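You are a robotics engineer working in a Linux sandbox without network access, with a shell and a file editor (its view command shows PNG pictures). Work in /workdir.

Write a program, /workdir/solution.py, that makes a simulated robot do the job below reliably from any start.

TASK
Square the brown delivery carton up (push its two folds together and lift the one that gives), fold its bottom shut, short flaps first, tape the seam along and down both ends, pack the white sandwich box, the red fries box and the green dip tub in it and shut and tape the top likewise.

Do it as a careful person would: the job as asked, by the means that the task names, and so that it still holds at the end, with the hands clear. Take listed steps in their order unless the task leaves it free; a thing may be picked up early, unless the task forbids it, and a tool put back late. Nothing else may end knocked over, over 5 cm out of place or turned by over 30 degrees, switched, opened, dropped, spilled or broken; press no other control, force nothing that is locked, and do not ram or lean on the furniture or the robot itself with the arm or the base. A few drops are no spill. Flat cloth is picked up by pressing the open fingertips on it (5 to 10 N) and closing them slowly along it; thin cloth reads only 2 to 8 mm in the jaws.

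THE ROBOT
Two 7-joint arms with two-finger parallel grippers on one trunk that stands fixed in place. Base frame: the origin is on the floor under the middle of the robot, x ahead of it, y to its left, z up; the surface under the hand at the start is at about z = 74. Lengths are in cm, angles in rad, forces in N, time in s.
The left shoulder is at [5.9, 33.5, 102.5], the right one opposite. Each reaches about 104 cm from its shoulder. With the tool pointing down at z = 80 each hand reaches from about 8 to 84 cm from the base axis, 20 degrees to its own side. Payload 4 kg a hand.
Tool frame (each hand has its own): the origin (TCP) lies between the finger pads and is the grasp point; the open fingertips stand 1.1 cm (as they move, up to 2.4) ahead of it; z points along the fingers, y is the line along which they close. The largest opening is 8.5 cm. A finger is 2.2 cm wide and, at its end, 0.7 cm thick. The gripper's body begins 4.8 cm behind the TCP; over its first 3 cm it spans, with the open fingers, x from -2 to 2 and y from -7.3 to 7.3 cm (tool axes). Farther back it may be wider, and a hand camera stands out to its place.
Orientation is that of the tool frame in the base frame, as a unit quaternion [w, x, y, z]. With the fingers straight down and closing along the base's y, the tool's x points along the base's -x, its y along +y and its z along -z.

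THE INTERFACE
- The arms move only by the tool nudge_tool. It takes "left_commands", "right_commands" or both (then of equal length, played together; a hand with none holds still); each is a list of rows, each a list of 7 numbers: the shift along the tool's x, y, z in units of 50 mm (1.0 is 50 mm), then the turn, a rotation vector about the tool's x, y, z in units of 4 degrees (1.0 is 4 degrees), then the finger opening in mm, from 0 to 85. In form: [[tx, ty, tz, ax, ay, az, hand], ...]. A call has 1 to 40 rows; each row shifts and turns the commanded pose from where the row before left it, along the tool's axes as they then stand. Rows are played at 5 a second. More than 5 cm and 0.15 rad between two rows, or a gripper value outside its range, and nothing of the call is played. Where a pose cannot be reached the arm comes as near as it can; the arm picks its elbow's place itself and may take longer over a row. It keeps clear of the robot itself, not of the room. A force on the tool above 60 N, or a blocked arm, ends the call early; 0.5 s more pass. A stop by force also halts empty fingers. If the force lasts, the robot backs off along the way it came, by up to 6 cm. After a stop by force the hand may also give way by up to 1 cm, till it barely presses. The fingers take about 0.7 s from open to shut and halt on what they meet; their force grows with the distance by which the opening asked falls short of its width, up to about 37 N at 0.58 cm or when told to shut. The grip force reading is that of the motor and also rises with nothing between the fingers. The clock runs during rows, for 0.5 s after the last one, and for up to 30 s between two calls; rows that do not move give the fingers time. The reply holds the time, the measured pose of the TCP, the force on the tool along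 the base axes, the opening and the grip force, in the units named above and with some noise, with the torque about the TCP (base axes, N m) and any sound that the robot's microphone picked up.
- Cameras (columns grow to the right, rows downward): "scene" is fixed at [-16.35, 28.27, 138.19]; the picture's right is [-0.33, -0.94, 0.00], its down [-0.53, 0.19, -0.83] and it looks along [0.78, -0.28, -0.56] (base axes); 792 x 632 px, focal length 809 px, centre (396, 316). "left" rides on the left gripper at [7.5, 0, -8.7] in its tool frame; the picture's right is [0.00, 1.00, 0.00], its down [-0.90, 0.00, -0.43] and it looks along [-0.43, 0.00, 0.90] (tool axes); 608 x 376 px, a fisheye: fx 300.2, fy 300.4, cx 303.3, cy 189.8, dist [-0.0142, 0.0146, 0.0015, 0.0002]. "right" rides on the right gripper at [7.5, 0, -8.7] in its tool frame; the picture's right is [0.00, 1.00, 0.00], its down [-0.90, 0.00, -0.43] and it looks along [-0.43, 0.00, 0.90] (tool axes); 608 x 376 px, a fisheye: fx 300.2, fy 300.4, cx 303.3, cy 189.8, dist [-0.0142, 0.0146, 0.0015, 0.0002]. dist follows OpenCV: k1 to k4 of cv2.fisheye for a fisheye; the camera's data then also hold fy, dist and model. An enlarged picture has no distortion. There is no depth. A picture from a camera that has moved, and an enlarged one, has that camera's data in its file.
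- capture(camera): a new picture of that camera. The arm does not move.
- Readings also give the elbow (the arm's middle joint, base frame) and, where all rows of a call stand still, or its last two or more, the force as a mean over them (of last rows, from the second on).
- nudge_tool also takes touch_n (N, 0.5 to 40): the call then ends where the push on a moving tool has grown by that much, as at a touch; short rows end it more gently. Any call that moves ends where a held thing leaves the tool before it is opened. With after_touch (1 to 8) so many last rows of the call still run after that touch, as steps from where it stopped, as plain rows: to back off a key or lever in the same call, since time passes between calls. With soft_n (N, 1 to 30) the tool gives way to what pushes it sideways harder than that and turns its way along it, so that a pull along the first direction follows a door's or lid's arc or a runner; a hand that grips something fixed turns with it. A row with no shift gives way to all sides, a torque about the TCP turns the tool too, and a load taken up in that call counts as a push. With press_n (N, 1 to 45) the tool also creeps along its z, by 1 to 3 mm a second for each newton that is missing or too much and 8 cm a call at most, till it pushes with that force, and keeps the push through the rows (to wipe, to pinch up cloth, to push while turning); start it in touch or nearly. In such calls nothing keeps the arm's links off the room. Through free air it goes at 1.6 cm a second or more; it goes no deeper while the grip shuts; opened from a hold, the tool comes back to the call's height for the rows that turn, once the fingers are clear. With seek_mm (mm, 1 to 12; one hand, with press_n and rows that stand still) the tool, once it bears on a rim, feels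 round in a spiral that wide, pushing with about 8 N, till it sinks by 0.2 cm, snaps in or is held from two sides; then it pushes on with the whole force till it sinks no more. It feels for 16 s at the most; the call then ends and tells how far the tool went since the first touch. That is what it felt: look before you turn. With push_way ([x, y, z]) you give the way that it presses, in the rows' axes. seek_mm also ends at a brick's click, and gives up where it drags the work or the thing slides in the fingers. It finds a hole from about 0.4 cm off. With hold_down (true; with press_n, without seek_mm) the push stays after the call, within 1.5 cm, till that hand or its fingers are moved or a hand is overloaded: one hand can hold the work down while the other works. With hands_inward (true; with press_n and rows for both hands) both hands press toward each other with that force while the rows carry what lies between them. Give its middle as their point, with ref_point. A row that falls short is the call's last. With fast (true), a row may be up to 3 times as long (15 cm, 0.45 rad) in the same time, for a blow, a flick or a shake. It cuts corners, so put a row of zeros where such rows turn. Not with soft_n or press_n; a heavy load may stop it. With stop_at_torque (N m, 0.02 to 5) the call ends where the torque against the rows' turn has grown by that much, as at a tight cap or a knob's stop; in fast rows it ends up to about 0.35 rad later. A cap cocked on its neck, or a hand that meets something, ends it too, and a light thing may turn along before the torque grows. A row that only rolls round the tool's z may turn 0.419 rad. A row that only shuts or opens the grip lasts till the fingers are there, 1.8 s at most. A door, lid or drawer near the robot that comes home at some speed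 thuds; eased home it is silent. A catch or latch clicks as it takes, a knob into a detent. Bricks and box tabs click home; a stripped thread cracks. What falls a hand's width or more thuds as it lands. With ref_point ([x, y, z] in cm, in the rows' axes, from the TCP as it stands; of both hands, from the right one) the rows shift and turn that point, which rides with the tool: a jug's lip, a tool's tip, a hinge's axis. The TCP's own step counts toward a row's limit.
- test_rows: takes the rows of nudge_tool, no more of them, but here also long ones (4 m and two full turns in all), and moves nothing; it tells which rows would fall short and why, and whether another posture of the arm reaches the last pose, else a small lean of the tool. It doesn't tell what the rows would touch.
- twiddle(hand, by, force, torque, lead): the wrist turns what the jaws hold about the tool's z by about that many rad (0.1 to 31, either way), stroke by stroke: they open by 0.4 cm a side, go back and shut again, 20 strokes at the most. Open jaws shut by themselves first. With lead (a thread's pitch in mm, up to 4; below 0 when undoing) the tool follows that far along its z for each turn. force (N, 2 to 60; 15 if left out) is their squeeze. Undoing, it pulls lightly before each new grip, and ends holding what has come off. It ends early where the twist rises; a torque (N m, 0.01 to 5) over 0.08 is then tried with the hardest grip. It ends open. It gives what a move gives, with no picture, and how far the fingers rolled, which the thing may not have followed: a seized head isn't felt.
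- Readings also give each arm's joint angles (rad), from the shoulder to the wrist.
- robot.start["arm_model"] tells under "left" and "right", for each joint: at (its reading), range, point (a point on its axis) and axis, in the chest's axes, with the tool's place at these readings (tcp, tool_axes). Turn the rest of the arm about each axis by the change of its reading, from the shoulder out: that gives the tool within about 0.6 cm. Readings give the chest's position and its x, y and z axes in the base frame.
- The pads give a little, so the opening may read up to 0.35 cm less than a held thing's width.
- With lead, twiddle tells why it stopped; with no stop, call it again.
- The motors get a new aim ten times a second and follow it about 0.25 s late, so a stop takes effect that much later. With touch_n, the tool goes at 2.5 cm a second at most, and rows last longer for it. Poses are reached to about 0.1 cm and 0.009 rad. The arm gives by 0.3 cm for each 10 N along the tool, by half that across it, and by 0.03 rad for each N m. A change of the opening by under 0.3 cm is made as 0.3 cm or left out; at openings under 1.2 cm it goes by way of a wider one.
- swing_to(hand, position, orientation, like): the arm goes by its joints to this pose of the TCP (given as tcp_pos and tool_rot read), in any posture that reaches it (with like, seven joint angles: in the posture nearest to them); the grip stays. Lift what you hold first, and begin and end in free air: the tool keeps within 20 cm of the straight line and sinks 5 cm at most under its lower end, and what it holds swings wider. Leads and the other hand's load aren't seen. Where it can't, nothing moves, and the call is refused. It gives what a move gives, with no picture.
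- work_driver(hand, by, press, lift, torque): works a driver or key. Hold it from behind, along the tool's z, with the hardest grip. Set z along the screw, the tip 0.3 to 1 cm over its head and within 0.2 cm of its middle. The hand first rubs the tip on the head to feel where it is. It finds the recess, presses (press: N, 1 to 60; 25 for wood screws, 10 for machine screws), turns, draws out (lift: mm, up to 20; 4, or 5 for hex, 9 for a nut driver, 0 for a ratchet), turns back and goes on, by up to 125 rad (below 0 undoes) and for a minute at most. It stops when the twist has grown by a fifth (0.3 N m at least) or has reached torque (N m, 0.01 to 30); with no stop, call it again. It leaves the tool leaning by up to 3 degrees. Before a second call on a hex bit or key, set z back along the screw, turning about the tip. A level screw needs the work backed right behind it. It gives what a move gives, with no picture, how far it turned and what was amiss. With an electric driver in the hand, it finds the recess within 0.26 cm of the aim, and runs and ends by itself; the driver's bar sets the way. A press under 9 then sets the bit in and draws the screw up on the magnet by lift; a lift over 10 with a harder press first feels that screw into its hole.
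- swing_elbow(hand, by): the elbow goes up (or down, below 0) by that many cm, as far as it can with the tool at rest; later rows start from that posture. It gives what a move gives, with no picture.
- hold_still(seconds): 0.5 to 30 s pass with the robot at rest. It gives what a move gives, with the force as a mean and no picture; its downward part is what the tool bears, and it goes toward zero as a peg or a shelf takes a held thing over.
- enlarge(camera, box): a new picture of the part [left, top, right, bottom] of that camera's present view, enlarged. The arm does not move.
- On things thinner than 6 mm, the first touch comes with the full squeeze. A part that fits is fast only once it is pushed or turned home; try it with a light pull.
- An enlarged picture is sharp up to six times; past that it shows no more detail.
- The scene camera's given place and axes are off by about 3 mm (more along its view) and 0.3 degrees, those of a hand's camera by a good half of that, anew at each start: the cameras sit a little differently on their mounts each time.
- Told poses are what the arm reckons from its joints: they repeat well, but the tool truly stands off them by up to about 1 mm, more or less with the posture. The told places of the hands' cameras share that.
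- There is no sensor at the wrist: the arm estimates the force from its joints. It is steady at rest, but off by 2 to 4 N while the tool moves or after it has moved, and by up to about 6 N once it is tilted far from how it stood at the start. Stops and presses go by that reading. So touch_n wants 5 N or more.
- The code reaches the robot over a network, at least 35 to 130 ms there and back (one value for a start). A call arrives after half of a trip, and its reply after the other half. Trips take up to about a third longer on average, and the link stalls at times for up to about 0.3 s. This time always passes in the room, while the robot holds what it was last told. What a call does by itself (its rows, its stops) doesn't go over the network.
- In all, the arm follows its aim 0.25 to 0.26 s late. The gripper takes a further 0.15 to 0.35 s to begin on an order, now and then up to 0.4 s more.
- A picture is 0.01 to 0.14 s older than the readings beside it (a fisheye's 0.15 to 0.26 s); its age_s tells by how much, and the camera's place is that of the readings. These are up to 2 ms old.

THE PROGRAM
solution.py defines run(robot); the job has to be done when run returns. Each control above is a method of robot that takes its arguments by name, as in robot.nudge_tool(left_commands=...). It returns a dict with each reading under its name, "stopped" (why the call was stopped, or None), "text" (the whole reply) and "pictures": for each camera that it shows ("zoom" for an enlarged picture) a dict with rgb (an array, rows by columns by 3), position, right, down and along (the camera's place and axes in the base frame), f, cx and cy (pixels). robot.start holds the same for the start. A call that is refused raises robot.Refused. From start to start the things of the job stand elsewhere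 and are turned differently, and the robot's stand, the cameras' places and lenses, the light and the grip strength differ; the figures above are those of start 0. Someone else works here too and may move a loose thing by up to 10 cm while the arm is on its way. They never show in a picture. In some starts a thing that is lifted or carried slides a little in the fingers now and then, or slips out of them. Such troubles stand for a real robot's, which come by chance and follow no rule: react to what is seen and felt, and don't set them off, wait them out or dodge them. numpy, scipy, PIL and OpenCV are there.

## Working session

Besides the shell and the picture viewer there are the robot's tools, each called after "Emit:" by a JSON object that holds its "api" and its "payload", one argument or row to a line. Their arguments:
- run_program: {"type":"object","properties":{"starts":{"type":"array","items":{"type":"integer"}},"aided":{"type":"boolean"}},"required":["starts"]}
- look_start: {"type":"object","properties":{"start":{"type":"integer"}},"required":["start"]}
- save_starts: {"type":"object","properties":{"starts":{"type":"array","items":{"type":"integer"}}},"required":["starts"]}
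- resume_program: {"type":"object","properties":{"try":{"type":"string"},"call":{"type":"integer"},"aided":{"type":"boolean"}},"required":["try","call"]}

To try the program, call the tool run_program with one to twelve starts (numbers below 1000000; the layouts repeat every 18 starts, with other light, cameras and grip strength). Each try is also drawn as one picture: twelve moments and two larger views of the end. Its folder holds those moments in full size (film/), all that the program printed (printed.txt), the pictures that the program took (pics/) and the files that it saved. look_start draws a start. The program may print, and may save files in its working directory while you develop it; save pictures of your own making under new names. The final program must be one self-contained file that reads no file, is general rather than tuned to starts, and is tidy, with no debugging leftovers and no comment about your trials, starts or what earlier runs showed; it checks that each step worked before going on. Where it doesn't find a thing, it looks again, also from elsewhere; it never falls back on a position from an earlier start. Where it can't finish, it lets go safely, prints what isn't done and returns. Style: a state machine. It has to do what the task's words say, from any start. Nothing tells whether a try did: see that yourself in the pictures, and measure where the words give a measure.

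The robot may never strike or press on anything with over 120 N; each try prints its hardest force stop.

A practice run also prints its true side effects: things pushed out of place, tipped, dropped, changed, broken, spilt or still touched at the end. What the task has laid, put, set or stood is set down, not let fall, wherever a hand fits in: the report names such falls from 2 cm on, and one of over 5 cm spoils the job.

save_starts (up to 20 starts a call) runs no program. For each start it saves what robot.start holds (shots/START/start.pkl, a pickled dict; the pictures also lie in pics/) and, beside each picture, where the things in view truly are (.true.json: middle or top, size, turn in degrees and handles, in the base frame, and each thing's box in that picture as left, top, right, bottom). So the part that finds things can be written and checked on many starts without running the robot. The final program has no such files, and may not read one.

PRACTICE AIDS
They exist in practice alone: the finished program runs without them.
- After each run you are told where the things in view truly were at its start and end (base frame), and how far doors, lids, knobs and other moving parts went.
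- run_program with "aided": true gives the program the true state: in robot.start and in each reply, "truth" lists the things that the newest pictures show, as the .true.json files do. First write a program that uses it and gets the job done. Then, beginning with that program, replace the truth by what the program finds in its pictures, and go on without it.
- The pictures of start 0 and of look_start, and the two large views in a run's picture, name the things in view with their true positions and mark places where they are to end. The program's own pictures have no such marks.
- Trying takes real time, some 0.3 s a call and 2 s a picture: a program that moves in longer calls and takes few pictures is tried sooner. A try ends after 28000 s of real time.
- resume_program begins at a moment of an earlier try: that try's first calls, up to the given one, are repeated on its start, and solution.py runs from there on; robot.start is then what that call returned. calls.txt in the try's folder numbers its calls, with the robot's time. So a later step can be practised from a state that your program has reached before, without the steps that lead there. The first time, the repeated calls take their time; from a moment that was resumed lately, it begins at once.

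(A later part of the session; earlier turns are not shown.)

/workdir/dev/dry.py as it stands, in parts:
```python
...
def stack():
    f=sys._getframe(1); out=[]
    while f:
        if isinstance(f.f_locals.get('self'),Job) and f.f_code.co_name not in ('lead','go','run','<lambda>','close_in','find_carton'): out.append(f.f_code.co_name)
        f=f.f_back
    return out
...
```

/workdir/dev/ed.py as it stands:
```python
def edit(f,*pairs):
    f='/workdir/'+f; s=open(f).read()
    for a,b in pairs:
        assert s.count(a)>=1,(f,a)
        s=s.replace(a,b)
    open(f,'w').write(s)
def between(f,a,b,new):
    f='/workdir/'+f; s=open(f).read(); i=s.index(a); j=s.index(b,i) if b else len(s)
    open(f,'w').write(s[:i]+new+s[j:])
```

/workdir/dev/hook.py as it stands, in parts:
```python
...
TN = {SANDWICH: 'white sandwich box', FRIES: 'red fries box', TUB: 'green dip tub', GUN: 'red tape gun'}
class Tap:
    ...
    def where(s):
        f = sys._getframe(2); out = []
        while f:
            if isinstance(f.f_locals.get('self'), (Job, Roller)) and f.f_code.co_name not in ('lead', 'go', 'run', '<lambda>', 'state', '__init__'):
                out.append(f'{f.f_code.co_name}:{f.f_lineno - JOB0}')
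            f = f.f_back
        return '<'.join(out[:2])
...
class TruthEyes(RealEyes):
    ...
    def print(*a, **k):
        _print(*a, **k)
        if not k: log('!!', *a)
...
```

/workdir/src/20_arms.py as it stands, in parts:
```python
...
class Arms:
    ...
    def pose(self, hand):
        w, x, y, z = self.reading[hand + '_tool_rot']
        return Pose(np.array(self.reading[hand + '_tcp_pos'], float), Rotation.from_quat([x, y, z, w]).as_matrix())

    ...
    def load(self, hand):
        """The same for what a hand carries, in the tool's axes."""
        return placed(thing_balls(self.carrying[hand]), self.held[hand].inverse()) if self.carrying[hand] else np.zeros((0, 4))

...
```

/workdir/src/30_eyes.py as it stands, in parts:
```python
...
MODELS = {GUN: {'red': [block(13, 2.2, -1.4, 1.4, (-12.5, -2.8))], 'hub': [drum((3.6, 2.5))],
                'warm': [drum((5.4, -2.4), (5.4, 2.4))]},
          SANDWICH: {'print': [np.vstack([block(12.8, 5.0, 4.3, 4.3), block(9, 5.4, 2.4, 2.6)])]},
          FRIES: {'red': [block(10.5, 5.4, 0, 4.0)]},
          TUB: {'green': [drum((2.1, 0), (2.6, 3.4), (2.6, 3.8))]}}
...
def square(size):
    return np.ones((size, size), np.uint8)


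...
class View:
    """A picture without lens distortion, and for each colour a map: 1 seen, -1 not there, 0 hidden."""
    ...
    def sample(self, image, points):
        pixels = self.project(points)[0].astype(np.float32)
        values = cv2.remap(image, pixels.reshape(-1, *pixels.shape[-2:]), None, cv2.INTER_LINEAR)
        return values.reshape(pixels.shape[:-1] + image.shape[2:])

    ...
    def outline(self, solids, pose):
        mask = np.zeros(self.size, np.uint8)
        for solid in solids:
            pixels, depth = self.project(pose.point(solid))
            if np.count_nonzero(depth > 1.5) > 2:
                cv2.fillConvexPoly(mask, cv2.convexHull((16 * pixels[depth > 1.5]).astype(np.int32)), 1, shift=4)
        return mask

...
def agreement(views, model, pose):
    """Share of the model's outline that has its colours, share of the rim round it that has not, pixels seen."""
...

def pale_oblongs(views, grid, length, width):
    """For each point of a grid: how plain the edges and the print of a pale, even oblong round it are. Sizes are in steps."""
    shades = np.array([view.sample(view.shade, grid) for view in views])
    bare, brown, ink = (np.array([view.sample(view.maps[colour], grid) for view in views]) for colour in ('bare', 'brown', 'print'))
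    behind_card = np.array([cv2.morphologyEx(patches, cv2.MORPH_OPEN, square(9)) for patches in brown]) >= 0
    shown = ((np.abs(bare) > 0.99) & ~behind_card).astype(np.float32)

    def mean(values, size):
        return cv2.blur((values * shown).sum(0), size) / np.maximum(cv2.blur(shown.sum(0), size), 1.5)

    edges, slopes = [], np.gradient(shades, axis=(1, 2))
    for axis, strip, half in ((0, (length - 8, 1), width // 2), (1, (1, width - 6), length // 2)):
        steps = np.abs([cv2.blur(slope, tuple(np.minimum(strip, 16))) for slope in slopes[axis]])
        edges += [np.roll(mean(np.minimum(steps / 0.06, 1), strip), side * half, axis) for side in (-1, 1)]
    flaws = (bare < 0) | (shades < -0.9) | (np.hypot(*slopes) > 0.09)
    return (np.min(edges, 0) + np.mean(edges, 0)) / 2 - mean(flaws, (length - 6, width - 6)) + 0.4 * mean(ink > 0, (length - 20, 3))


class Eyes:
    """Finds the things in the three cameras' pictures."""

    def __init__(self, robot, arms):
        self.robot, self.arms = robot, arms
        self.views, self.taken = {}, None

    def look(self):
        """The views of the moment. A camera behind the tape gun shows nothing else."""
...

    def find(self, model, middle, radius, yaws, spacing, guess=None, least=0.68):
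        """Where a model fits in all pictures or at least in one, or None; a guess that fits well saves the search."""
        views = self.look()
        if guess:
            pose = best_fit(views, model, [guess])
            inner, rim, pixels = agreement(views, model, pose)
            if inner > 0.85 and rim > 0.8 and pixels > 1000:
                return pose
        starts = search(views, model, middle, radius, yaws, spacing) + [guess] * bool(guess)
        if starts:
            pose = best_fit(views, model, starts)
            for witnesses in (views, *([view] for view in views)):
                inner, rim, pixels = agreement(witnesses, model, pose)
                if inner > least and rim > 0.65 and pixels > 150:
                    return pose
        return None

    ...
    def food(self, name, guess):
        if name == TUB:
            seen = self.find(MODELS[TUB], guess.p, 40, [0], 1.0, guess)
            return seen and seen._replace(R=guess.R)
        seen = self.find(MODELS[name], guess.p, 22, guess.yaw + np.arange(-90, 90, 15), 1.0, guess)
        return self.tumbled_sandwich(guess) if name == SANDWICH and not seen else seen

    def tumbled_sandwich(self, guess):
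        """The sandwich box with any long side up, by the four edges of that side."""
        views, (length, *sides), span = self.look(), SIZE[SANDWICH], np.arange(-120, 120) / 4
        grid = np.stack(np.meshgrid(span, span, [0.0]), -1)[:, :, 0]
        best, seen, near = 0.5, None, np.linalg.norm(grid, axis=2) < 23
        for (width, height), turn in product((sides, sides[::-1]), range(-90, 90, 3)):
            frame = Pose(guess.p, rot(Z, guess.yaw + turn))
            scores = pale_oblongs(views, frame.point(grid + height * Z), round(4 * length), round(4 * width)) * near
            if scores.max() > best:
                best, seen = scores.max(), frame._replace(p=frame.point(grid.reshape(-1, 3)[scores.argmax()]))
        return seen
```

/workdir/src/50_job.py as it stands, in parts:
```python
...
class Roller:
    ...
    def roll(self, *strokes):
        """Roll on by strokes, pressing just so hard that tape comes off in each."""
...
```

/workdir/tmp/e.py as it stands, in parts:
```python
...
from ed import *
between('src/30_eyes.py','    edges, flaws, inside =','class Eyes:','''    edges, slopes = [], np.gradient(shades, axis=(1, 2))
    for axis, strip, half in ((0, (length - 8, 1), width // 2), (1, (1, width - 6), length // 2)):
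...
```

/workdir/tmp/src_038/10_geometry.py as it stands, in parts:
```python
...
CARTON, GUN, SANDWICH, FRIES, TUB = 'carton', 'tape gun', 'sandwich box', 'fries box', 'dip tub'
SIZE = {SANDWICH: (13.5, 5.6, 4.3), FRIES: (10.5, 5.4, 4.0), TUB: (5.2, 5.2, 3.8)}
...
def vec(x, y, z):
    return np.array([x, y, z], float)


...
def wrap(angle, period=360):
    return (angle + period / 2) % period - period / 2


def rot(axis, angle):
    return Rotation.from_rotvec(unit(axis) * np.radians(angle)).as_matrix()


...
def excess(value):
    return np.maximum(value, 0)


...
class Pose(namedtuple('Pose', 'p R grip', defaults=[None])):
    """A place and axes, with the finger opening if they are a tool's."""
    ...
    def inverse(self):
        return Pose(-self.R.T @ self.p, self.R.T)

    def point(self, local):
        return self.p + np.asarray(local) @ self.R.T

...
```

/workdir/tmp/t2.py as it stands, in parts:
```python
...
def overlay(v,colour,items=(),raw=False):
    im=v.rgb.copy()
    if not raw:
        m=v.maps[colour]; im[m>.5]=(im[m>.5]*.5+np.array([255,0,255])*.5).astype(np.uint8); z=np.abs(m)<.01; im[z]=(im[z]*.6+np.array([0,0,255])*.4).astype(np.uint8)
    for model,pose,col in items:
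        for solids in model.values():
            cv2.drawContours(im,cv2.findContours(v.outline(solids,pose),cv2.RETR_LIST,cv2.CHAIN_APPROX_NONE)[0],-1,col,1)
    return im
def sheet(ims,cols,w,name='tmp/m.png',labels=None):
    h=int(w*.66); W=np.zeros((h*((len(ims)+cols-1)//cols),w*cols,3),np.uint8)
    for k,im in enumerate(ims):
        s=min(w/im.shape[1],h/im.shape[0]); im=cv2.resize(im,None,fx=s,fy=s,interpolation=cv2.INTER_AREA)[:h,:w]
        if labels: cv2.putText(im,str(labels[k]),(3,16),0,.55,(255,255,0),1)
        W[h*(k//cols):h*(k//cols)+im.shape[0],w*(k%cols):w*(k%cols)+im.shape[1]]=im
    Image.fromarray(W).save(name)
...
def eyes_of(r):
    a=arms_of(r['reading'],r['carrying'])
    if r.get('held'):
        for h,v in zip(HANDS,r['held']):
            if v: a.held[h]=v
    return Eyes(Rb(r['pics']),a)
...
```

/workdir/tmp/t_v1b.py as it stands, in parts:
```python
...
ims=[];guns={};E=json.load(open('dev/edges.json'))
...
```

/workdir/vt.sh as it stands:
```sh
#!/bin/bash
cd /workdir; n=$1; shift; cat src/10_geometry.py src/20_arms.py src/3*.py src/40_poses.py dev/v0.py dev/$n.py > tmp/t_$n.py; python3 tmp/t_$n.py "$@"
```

```bash
cd /workdir && cat > dev/v46.py <<'P'
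cv2.setNumThreads(1)
cases=pickle.load(open('tmp/sand.pkl','rb'))
skip=('039250_285','039250_289','039250_293','039250_297','039266_317','039266_326','039266_334','039266_342','039266_350','039266_358','039266_346','039266_354','039266_338','039266_330','039266_321','039261_339','039261_350','039261_346','039261_357')
cases=[c for c in cases if c[0] not in skip and not (c[0].startswith('036224') and int(c[0][7:]) in (45,63,71,89))]
def parts(views, grid, length, width):
    shades = np.array([view.sample(view.shade, grid) for view in views])
    bare, brown, ink = (np.array([view.sample(view.maps[colour], grid) for view in views]) for colour in ('bare', 'brown', 'print'))
    card = np.array([cv2.morphologyEx(p, cv2.MORPH_OPEN, square(9)) for p in brown]) >= 0
    card2 = np.array([cv2.erode(p, square(3)) for p in np.where(card,1.,-1.).astype(np.float32)]) > 0
    slopes = np.gradient(shades, axis=(1, 2)); rough=np.hypot(*slopes); out=[]
    strips=((0, (length - 8, 1), width // 2), (1, (1, width - 6), length // 2)); ins=(length-6,width-6)
    S=[np.abs([cv2.blur(slope, tuple(np.minimum(strip, 16))) for slope in slopes[axis]]) for axis,strip,half in strips]
    Rg=[excess(s-np.minimum(np.roll(s,3,a+1),np.roll(s,-3,a+1))) for a,s in enumerate(S)]
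    for hid,least,E,thr,fl,dark in ((card,1.5,S,.06,.09,-.9),(card2,1,S,.06,.09,-.9),(card2,1,Rg,.03,.09,-.9),(card2,1,Rg,.03,.04,-.4),(card2,1,Rg,.018,.03,-.4),(card2,.8,Rg,.03,.025,-.4)):
        shown=((np.abs(bare) > 0.99) & ~hid).astype(np.float32)
        def mean(values, size): return cv2.blur((values * shown).sum(0), size) / np.maximum(cv2.blur(shown.sum(0), size), least)
        edges=[np.roll(mean(np.minimum(E[axis] / thr, 1), strip), side * half, axis) for axis,strip,half in strips for side in (-1,1)]
        flaws = (bare < 0) | (shades < dark) | (rough > np.where(ink>0,.09,fl))
        out.append((np.min(edges, 0) + np.mean(edges, 0)) / 2 - mean(flaws, ins) + 0.4 * mean(ink > 0, (length - 20, 3)))
    return out
span=np.arange(-100,100)/4; grid = np.stack(np.meshgrid(span, span, [0.0]), -1)[:, :, 0]; near=np.linalg.norm(grid,axis=2)<18
for lab,f,t in cases[int(sys.argv[1])::2]:
    r=load(f); g=r['guess']; c=np.array(t['centre']); v=eyes_of(r).look(); T=np.zeros(6); F=np.zeros(6)
    for (w,h),turn in product(((5.6,4.3),(4.3,5.6)),range(-90,90,6)):
        fr=Pose(vec(*c[:2],75.2 if t['foot_top_z'][0]>75 else 74),rot(Z,t['yaw']+turn+1)); P=fr.point(grid+h*Z); S=np.array(parts(v,P,54,round(4*w)))*near
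        d=np.linalg.norm((P-c)[...,:2],axis=2); ok=(d<1.2)&(abs(turn)<7)
        if ok.any(): T=np.maximum(T,S[:,ok].max(1))
        F=np.maximum(F,S[:,(d>2.5)|(abs(turn)>15)].max(1))
    print(lab,f"t{t['tilt']:3}",' '.join(f'{100*a:3.0f}/{100*b:<3.0f}' for a,b in zip(T,F)),flush=True)
P
cp dev/v46.py dev/v47.py; time (OMP_NUM_THREADS=1 ./vt.sh v46 0 > tmp/a0.txt 2>&1 &  OMP_NUM_THREADS=1 ./vt.sh v47 1 > tmp/a1.txt 2>&1; wait); sort tmp/a0.txt tmp/a1.txt | cut -c1-120
```

```text
036219_45 t 88  92/66   92/73   97/72   90/66   88/70   83/63 
036219_49 t 88  96/70   96/75   97/72   89/65   91/68   83/64 
036219_53 t 88  83/72   82/75   79/77   74/71   79/76   69/65 
036219_67 t 82  98/79   98/79   96/76   95/71   97/73   89/66 
036219_71 t 82 108/79  108/81  107/81  107/76  112/81  106/73 
036219_75 t 82  96/78   95/78   91/75   90/70   93/73   85/66 
036220_44 t180  71/40   71/40   70/41   70/39   68/42   68/38 
036220_48 t180  66/43   66/44   68/46   68/38   69/42   66/36 
036223_42 t 90  93/68   93/68   84/75   81/67   76/70   72/59 
036223_46 t 90  89/66   89/66   82/70   76/62   75/64   70/54 
036224_41 t 90 114/77  114/104 117/104 117/99  119/103 114/98 
036224_49 t 90  99/85   98/119  96/129  94/126  95/132  92/125
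036224_67 t 90  84/60   84/61   95/56   94/51   99/54   89/45 
036224_85 t 77  86/54   86/75   87/87   84/80   88/87   77/75 
036224_93 t 77  85/58   85/82   94/86   90/76   99/82   85/71 
036228_84 t180  55/49   55/49   63/46   63/42   73/46   63/39 
036228_88 t180  60/49   60/49   67/48   67/42   77/47   67/40 
036228_92 t180  71/52   68/52   71/46   71/43   76/49   68/39 
039250_247 t170  62/47   62/52   66/48   66/44   67/48   60/36 
039250_252 t170  70/57   69/67   67/64   60/50   54/52   42/41 
039250_277 t175  48/46   48/45   54/44   52/39   65/47   50/40 
039250_281 t175  63/44   63/44   70/44   69/41   74/45   68/40 
039252_270 t180  58/46   79/60   85/60   84/57   94/60   79/54 
039253_235 t180  65/56   94/64   95/58   93/56   93/56   86/50 
039255_258 t180  77/44   76/48   75/46   74/41   80/49   71/39 
039255_270 t180  75/56   75/59   73/56   71/41   72/47   65/36 
039261_247 t180  87/51   86/52   86/52   86/47   87/54   84/45 
039261_257 t180  32/33   49/49   50/51   50/41   50/45   55/28 
039261_261 t180  53/37   79/56   94/57   94/52   97/56   94/48 
039261_294 t180  71/56   74/52   73/49   71/42   71/48   61/34 
039261_305 t180  17/37   30/53   35/51   34/44   35/49   39/48 
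039261_309 t180  42/42   63/46   91/50   91/46   94/52   90/42 
039261_313 t180  63/37   94/51   97/59   97/50   98/54   96/48 
039261_321 t180  38/36   58/54   74/54   73/50   88/54   73/48 
039261_328 t180  38/38   58/44   81/46   81/40   93/44   81/37 
039261_332 t180  62/38   93/48   96/56   96/48   97/51   96/46 
039261_758 t180  63/42   80/62   88/64   86/61   88/64   89/59 
039263_332 t180  80/57   79/58   87/55   87/47   93/48   87/39 
039263_354 t180  54/37   77/51   79/50   78/47   77/52   86/45 
039263_358 t180  62/33   83/49   92/50   91/47   90/50   90/50 
039263_362 t180  43/34   86/51   92/52   91/49   91/52   90/49 
039263_366 t180  52/36   87/50   92/51   92/49   91/52   90/49 
039264_263 t 90  74/49   74/49   81/49   81/44   87/47   80/41 
039266_271 t180  86/52   84/51   90/50   87/43   85/48   74/36 
039266_281 t180  35/35   48/54   49/50   47/43   49/39   50/29 
039266_285 t180  59/42   78/51   87/53   87/49   91/53   85/47 
039266_290 t180  55/41   66/60   77/57   76/55   86/59   72/49 
039266_297 t180   5/31    8/44    8/42    8/18    8/18    9/19 
039266_301 t180  12/28   21/43   22/34   20/31   20/41   25/24 
039266_305 t180   5/32    8/49    8/34    8/29    8/35    8/20 
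039266_309 t180  38/30   63/42   63/41   63/39   62/39   73/43 
039266_313 t180   5/29    9/42    9/37    8/18    8/20    9/19 
039266_322 t180  40/29   60/40   59/39   58/36   58/38   70/42 
039266_362 t180  40/28   60/41   59/39   58/37   59/39   70/42 
real	2m3.250s
user	3m56.009s
sys	0m0.510s
```

```bash
cd /workdir && python3 - <<'P'
import sys; sys.path.insert(0,'dev')
from ed import *
between('src/30_eyes.py','def pale_oblongs','class Eyes','''def pale_oblongs(views, grid, length, width):
    """For each point of a grid: how plain the edges and the print of a pale, even oblong round it are. Sizes are in steps."""
    shades = np.array([view.sample(view.shade, grid) for view in views])
    bare, brown, ink = (np.array([view.sample(view.maps[colour], grid) for view in views]) for colour in ('bare', 'brown', 'print'))
    behind_card = np.array([cv2.dilate(cv2.erode(patches, square(9)), square(7)) for patches in brown]) >= 0
    shown = ((np.abs(bare) > 0.99) & ~behind_card).astype(np.float32)

    def mean(values, size, witnesses=1):
        return cv2.blur((values * shown).sum(0), size) / np.maximum(cv2.blur(shown.sum(0), size), witnesses)

    edges, slopes = [], np.gradient(shades, axis=(1, 2))
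    for axis, strip, half in ((0, (length - 8, 1), width // 2), (1, (1, width - 6), length // 2)):
        steps = np.abs([cv2.blur(slope, tuple(np.minimum(strip, 16))) for slope in slopes[axis]])
        sharp = steps - np.minimum(np.roll(steps, 3, axis + 1), np.roll(steps, -3, axis + 1))
        edges += [np.roll(mean(np.clip(sharp / 0.018, 0, 1), strip), side * half, axis) for side in (-1, 1)]
    flaws = (bare < 0) | (shades < -0.4) | (np.hypot(*slopes) > np.where(ink > 0, 0.09, 0.03))
    return (np.min(edges, 0) + np.mean(edges, 0)) / 2 - mean(flaws, (length - 6, width - 6)) + 0.4 * mean(ink > 0, (length - 20, 3), 2)


''')
edit('src/30_eyes.py',("best, seen, near = 0.5, None,","best, seen, near = 0.58, None,"))
P
cat > dev/v46.py <<'P'
cv2.setNumThreads(1)
cases=pickle.load(open('tmp/sand.pkl','rb'))
skip=('039250_285','039250_289','039250_293','039250_297','039266_317','039266_326','039266_334','039266_342','039266_350','039266_358','039266_346','039266_354','039266_338','039266_330','039266_321','039261_339','039261_350','039261_346','039261_357')
cases=[c for c in cases if c[0] not in skip]
for lab,f,t in cases[int(sys.argv[1])::2]:
    r=load(f); g=r['guess']; c=np.array(t['centre']); e=eyes_of(r)
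    g=Pose(vec(c[0]+3,c[1]-2,75.2 if t['foot_top_z'][0]>75 else 74),rot(Z,t['yaw']+20))
    p=e.find(MODELS[SANDWICH], g.p, 22, g.yaw + np.arange(-90, 90, 15), 1.0, g); s=e.tumbled_sandwich(g)
    F=lambda s: s and f"{np.linalg.norm((s.p-c)[:2]):.1f} {wrap(s.yaw-t['yaw'],180):.0f}"
    bad=not s or np.linalg.norm((s.p-c)[:2])>1.2 or abs(wrap(s.yaw-t['yaw'],180))>6
    if bad or p: print(lab,f"t{t['tilt']:3}",F(s),s and s.p,'| print',F(p),p and np.round(agreement(e.look(),MODELS[SANDWICH],p),2),flush=True)
P
cp dev/v46.py dev/v47.py; time (OMP_NUM_THREADS=1 ./vt.sh v46 0 > tmp/a0.txt 2>&1 &  OMP_NUM_THREADS=1 ./vt.sh v47 1 > tmp/a1.txt 2>&1; wait); sort tmp/a0.txt tmp/a1.txt | cut -c1-140; grep -h "see food sandwich" runs/035_*/log.txt | grep -v None | awk '{print $(NF-1)}' | tr -d ')' | sort -n | head -12 | tr '\n' ' '
```

```text
036219_53 t 88 0.5 -7 [53.84 10.63 74.  ] | print None None
036219_71 t 82 0.6 2 [50.25 11.24 74.  ] | print 0.4 13 [   0.31    0.99 2068.6 ]
036223_42 t 90 0.2 11 [99.72 14.58 74.  ] | print None None
036223_46 t 90 0.2 11 [99.72 14.58 74.  ] | print None None
036224_49 t 90 4.4 -1 [59.88  2.36 74.  ] | print None None
039250_252 t170 None None | print None None
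039250_277 t175 0.4 8 [60.96  4.01 74.  ] | print None None
039261_257 t180 22.3 -37 [75.39 -7.99 74.  ] | print None None
039261_305 t180 None None | print None None
039266_281 t180 None None | print None None
039266_290 t180 0.0 2 [56.01 -4.54 74.  ] | print 31.5 38 [  0.99   1.   177.2 ]
039266_297 t180 None None | print None None
039266_301 t180 None None | print None None
039266_305 t180 None None | print None None
039266_313 t180 None None | print None None
5633.80 5646.40 5672.80 5721.60 5889.40 5938.60 6030.20 6056.60 6196.20 13561.40 15183.40 15358.00 
real	4m5.861s
user	7m56.026s
sys	0m0.757s
```

```bash
cd /workdir && python3 - <<'P'
import sys; sys.path.insert(0,'dev')
from ed import *
edit('src/30_eyes.py',
("mean(np.clip(sharp / 0.018, 0, 1), strip)","mean(np.clip(sharp / 0.02, 0, 0.85) + np.clip(sharp / 0.4, 0, 0.25), strip)"),
("guess=None, least=0.68):","guess=None, least=0.68, fewest=150):"),
("if inner > least and rim > 0.65 and pixels > 150:","if inner > least and rim > 0.65 and pixels > fewest:"),
("""        seen = self.find(MODELS[name], guess.p, 22, guess.yaw + np.arange(-90, 90, 15), 1.0, guess)
""","""        seen = self.find(MODELS[name], guess.p, 22, guess.yaw + np.arange(-90, 90, 15), 1.0, guess, fewest=600 if name == SANDWICH else 150)
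"""),
("best, seen, near = 0.58, None, np.linalg.norm(grid, axis=2) < 23","best, seen, distance = 0.53, None, np.linalg.norm(grid, axis=2)"),
("round(4 * length), round(4 * width)) * near","round(4 * length), round(4 * width)) * (distance < 23) - distance / 180"),
)
P
sed -i 's/p=e.find(MODELS.*; s=e.tumbled/p=None; s=e.tumbled/' dev/v46.py; cp dev/v46.py dev/v47.py; time (OMP_NUM_THREADS=1 ./vt.sh v46 0 > tmp/a0.txt 2>&1 &  OMP_NUM_THREADS=1 ./vt.sh v47 1 > tmp/a1.txt 2>&1; wait); sort tmp/a0.txt tmp/a1.txt | cut -c1-140
```

```text
036219_53 t 88 0.5 -7 [53.84 10.63 74.  ] | print None None
036223_42 t 90 0.2 11 [99.72 14.58 74.  ] | print None None
036223_46 t 90 0.2 11 [99.72 14.58 74.  ] | print None None
036224_49 t 90 4.4 -1 [59.88  2.36 74.  ] | print None None
039261_257 t180 22.3 -37 [75.39 -7.99 74.  ] | print None None
039261_305 t180 None None | print None None
039266_281 t180 None None | print None None
039266_297 t180 None None | print None None
039266_301 t180 None None | print None None
039266_305 t180 None None | print None None
039266_313 t180 None None | print None None
real	3m55.681s
user	7m35.901s
sys	0m1.087s
```

```bash
cd /workdir && cat > dev/v48.py <<'P'
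res={}; ims=[]; lab=[]
for f in sorted(glob.glob('runs/03[59]_*/look_*_carton.pkl')+glob.glob('runs/029_start16/look_*_carton.pkl')):
    r=pickle.load(open(f,'rb')); name=r['carrying']['right']
    if name not in SIZE or 'right' not in r['pics'] or 'held' not in r: continue
    r=load(f); e=eyes_of(r); a=e.arms; tool=a.pose('right'); pose=tool@a.held['right'].inverse(); t=r['truth'][TN[name]]
    slid=np.linalg.norm(pose.point(SIZE[name][2]/2*Z)-t['centre'])
    a.carrying={'left':None,'right':None}; v=View(r['pics']['right'],a)
    (colour,solids),=MODELS[name].items(); o=v.outline(solids,pose)>0
    share=np.mean(v.maps[colour][o&(np.abs(v.maps[colour])>.5)]>0)
    res.setdefault(name,[]).append(f"{share:.2f}"+(f"(s{slid:.1f})" if slid>1.2 else '')+(f"[t{t['tilt']}]" if t['tilt']>20 else ''))
    if slid>2 or len(res[name])==1: ims.append(overlay(v,colour,[(MODELS[name],pose,(0,255,255))],True)); lab.append(f[5:17]+f' {slid:.1f}')
for k,v in res.items(): print(k,' '.join(sorted(v)))
sheet(ims[:9],3,400,labels=lab)
P
./vt.sh v48
```

```text
sandwich box 0.00 0.00 0.00 0.00 0.00 0.00[t180] 0.00[t180] 0.01 0.02 0.06 0.06 0.06 0.06 0.12(s2.0) 0.19 0.33
fries box 0.49(s6.8)[t91] 0.49(s6.8)[t91] 0.49(s6.9)[t90] 0.68(s4.4)[t40] 0.85(s2.7) 0.95 0.96[t174] 0.97 0.97 0.98 0.98 0.98 0.98 0.98 0.99 0.99 0.99 0.99 1.00 1.00[t173]
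dip tub 0.89[t179] 0.90[t179] 0.90[t179] 0.90[t180] 0.90[t180] 0.94 0.96 0.97 0.97 0.98 0.98 0.99 0.99 0.99 0.99 0.99 0.99 0.99 1.00 1.00
```

```bash
cd /workdir && ls && wc -l src/*
```

```text
__pycache__
build.sh
dev
dry.sh
dry3.sh
lg.sh
log.txt
mk.sh
mont.py
pics
rk.sh
rl.sh
runs
shots
solution.py
src
start0
tl.sh
tmp
vt.sh
  163 src/10_geometry.py
  321 src/20_arms.py
  364 src/30_eyes.py
  420 src/40_poses.py
  687 src/50_job.py
 1955 total
```

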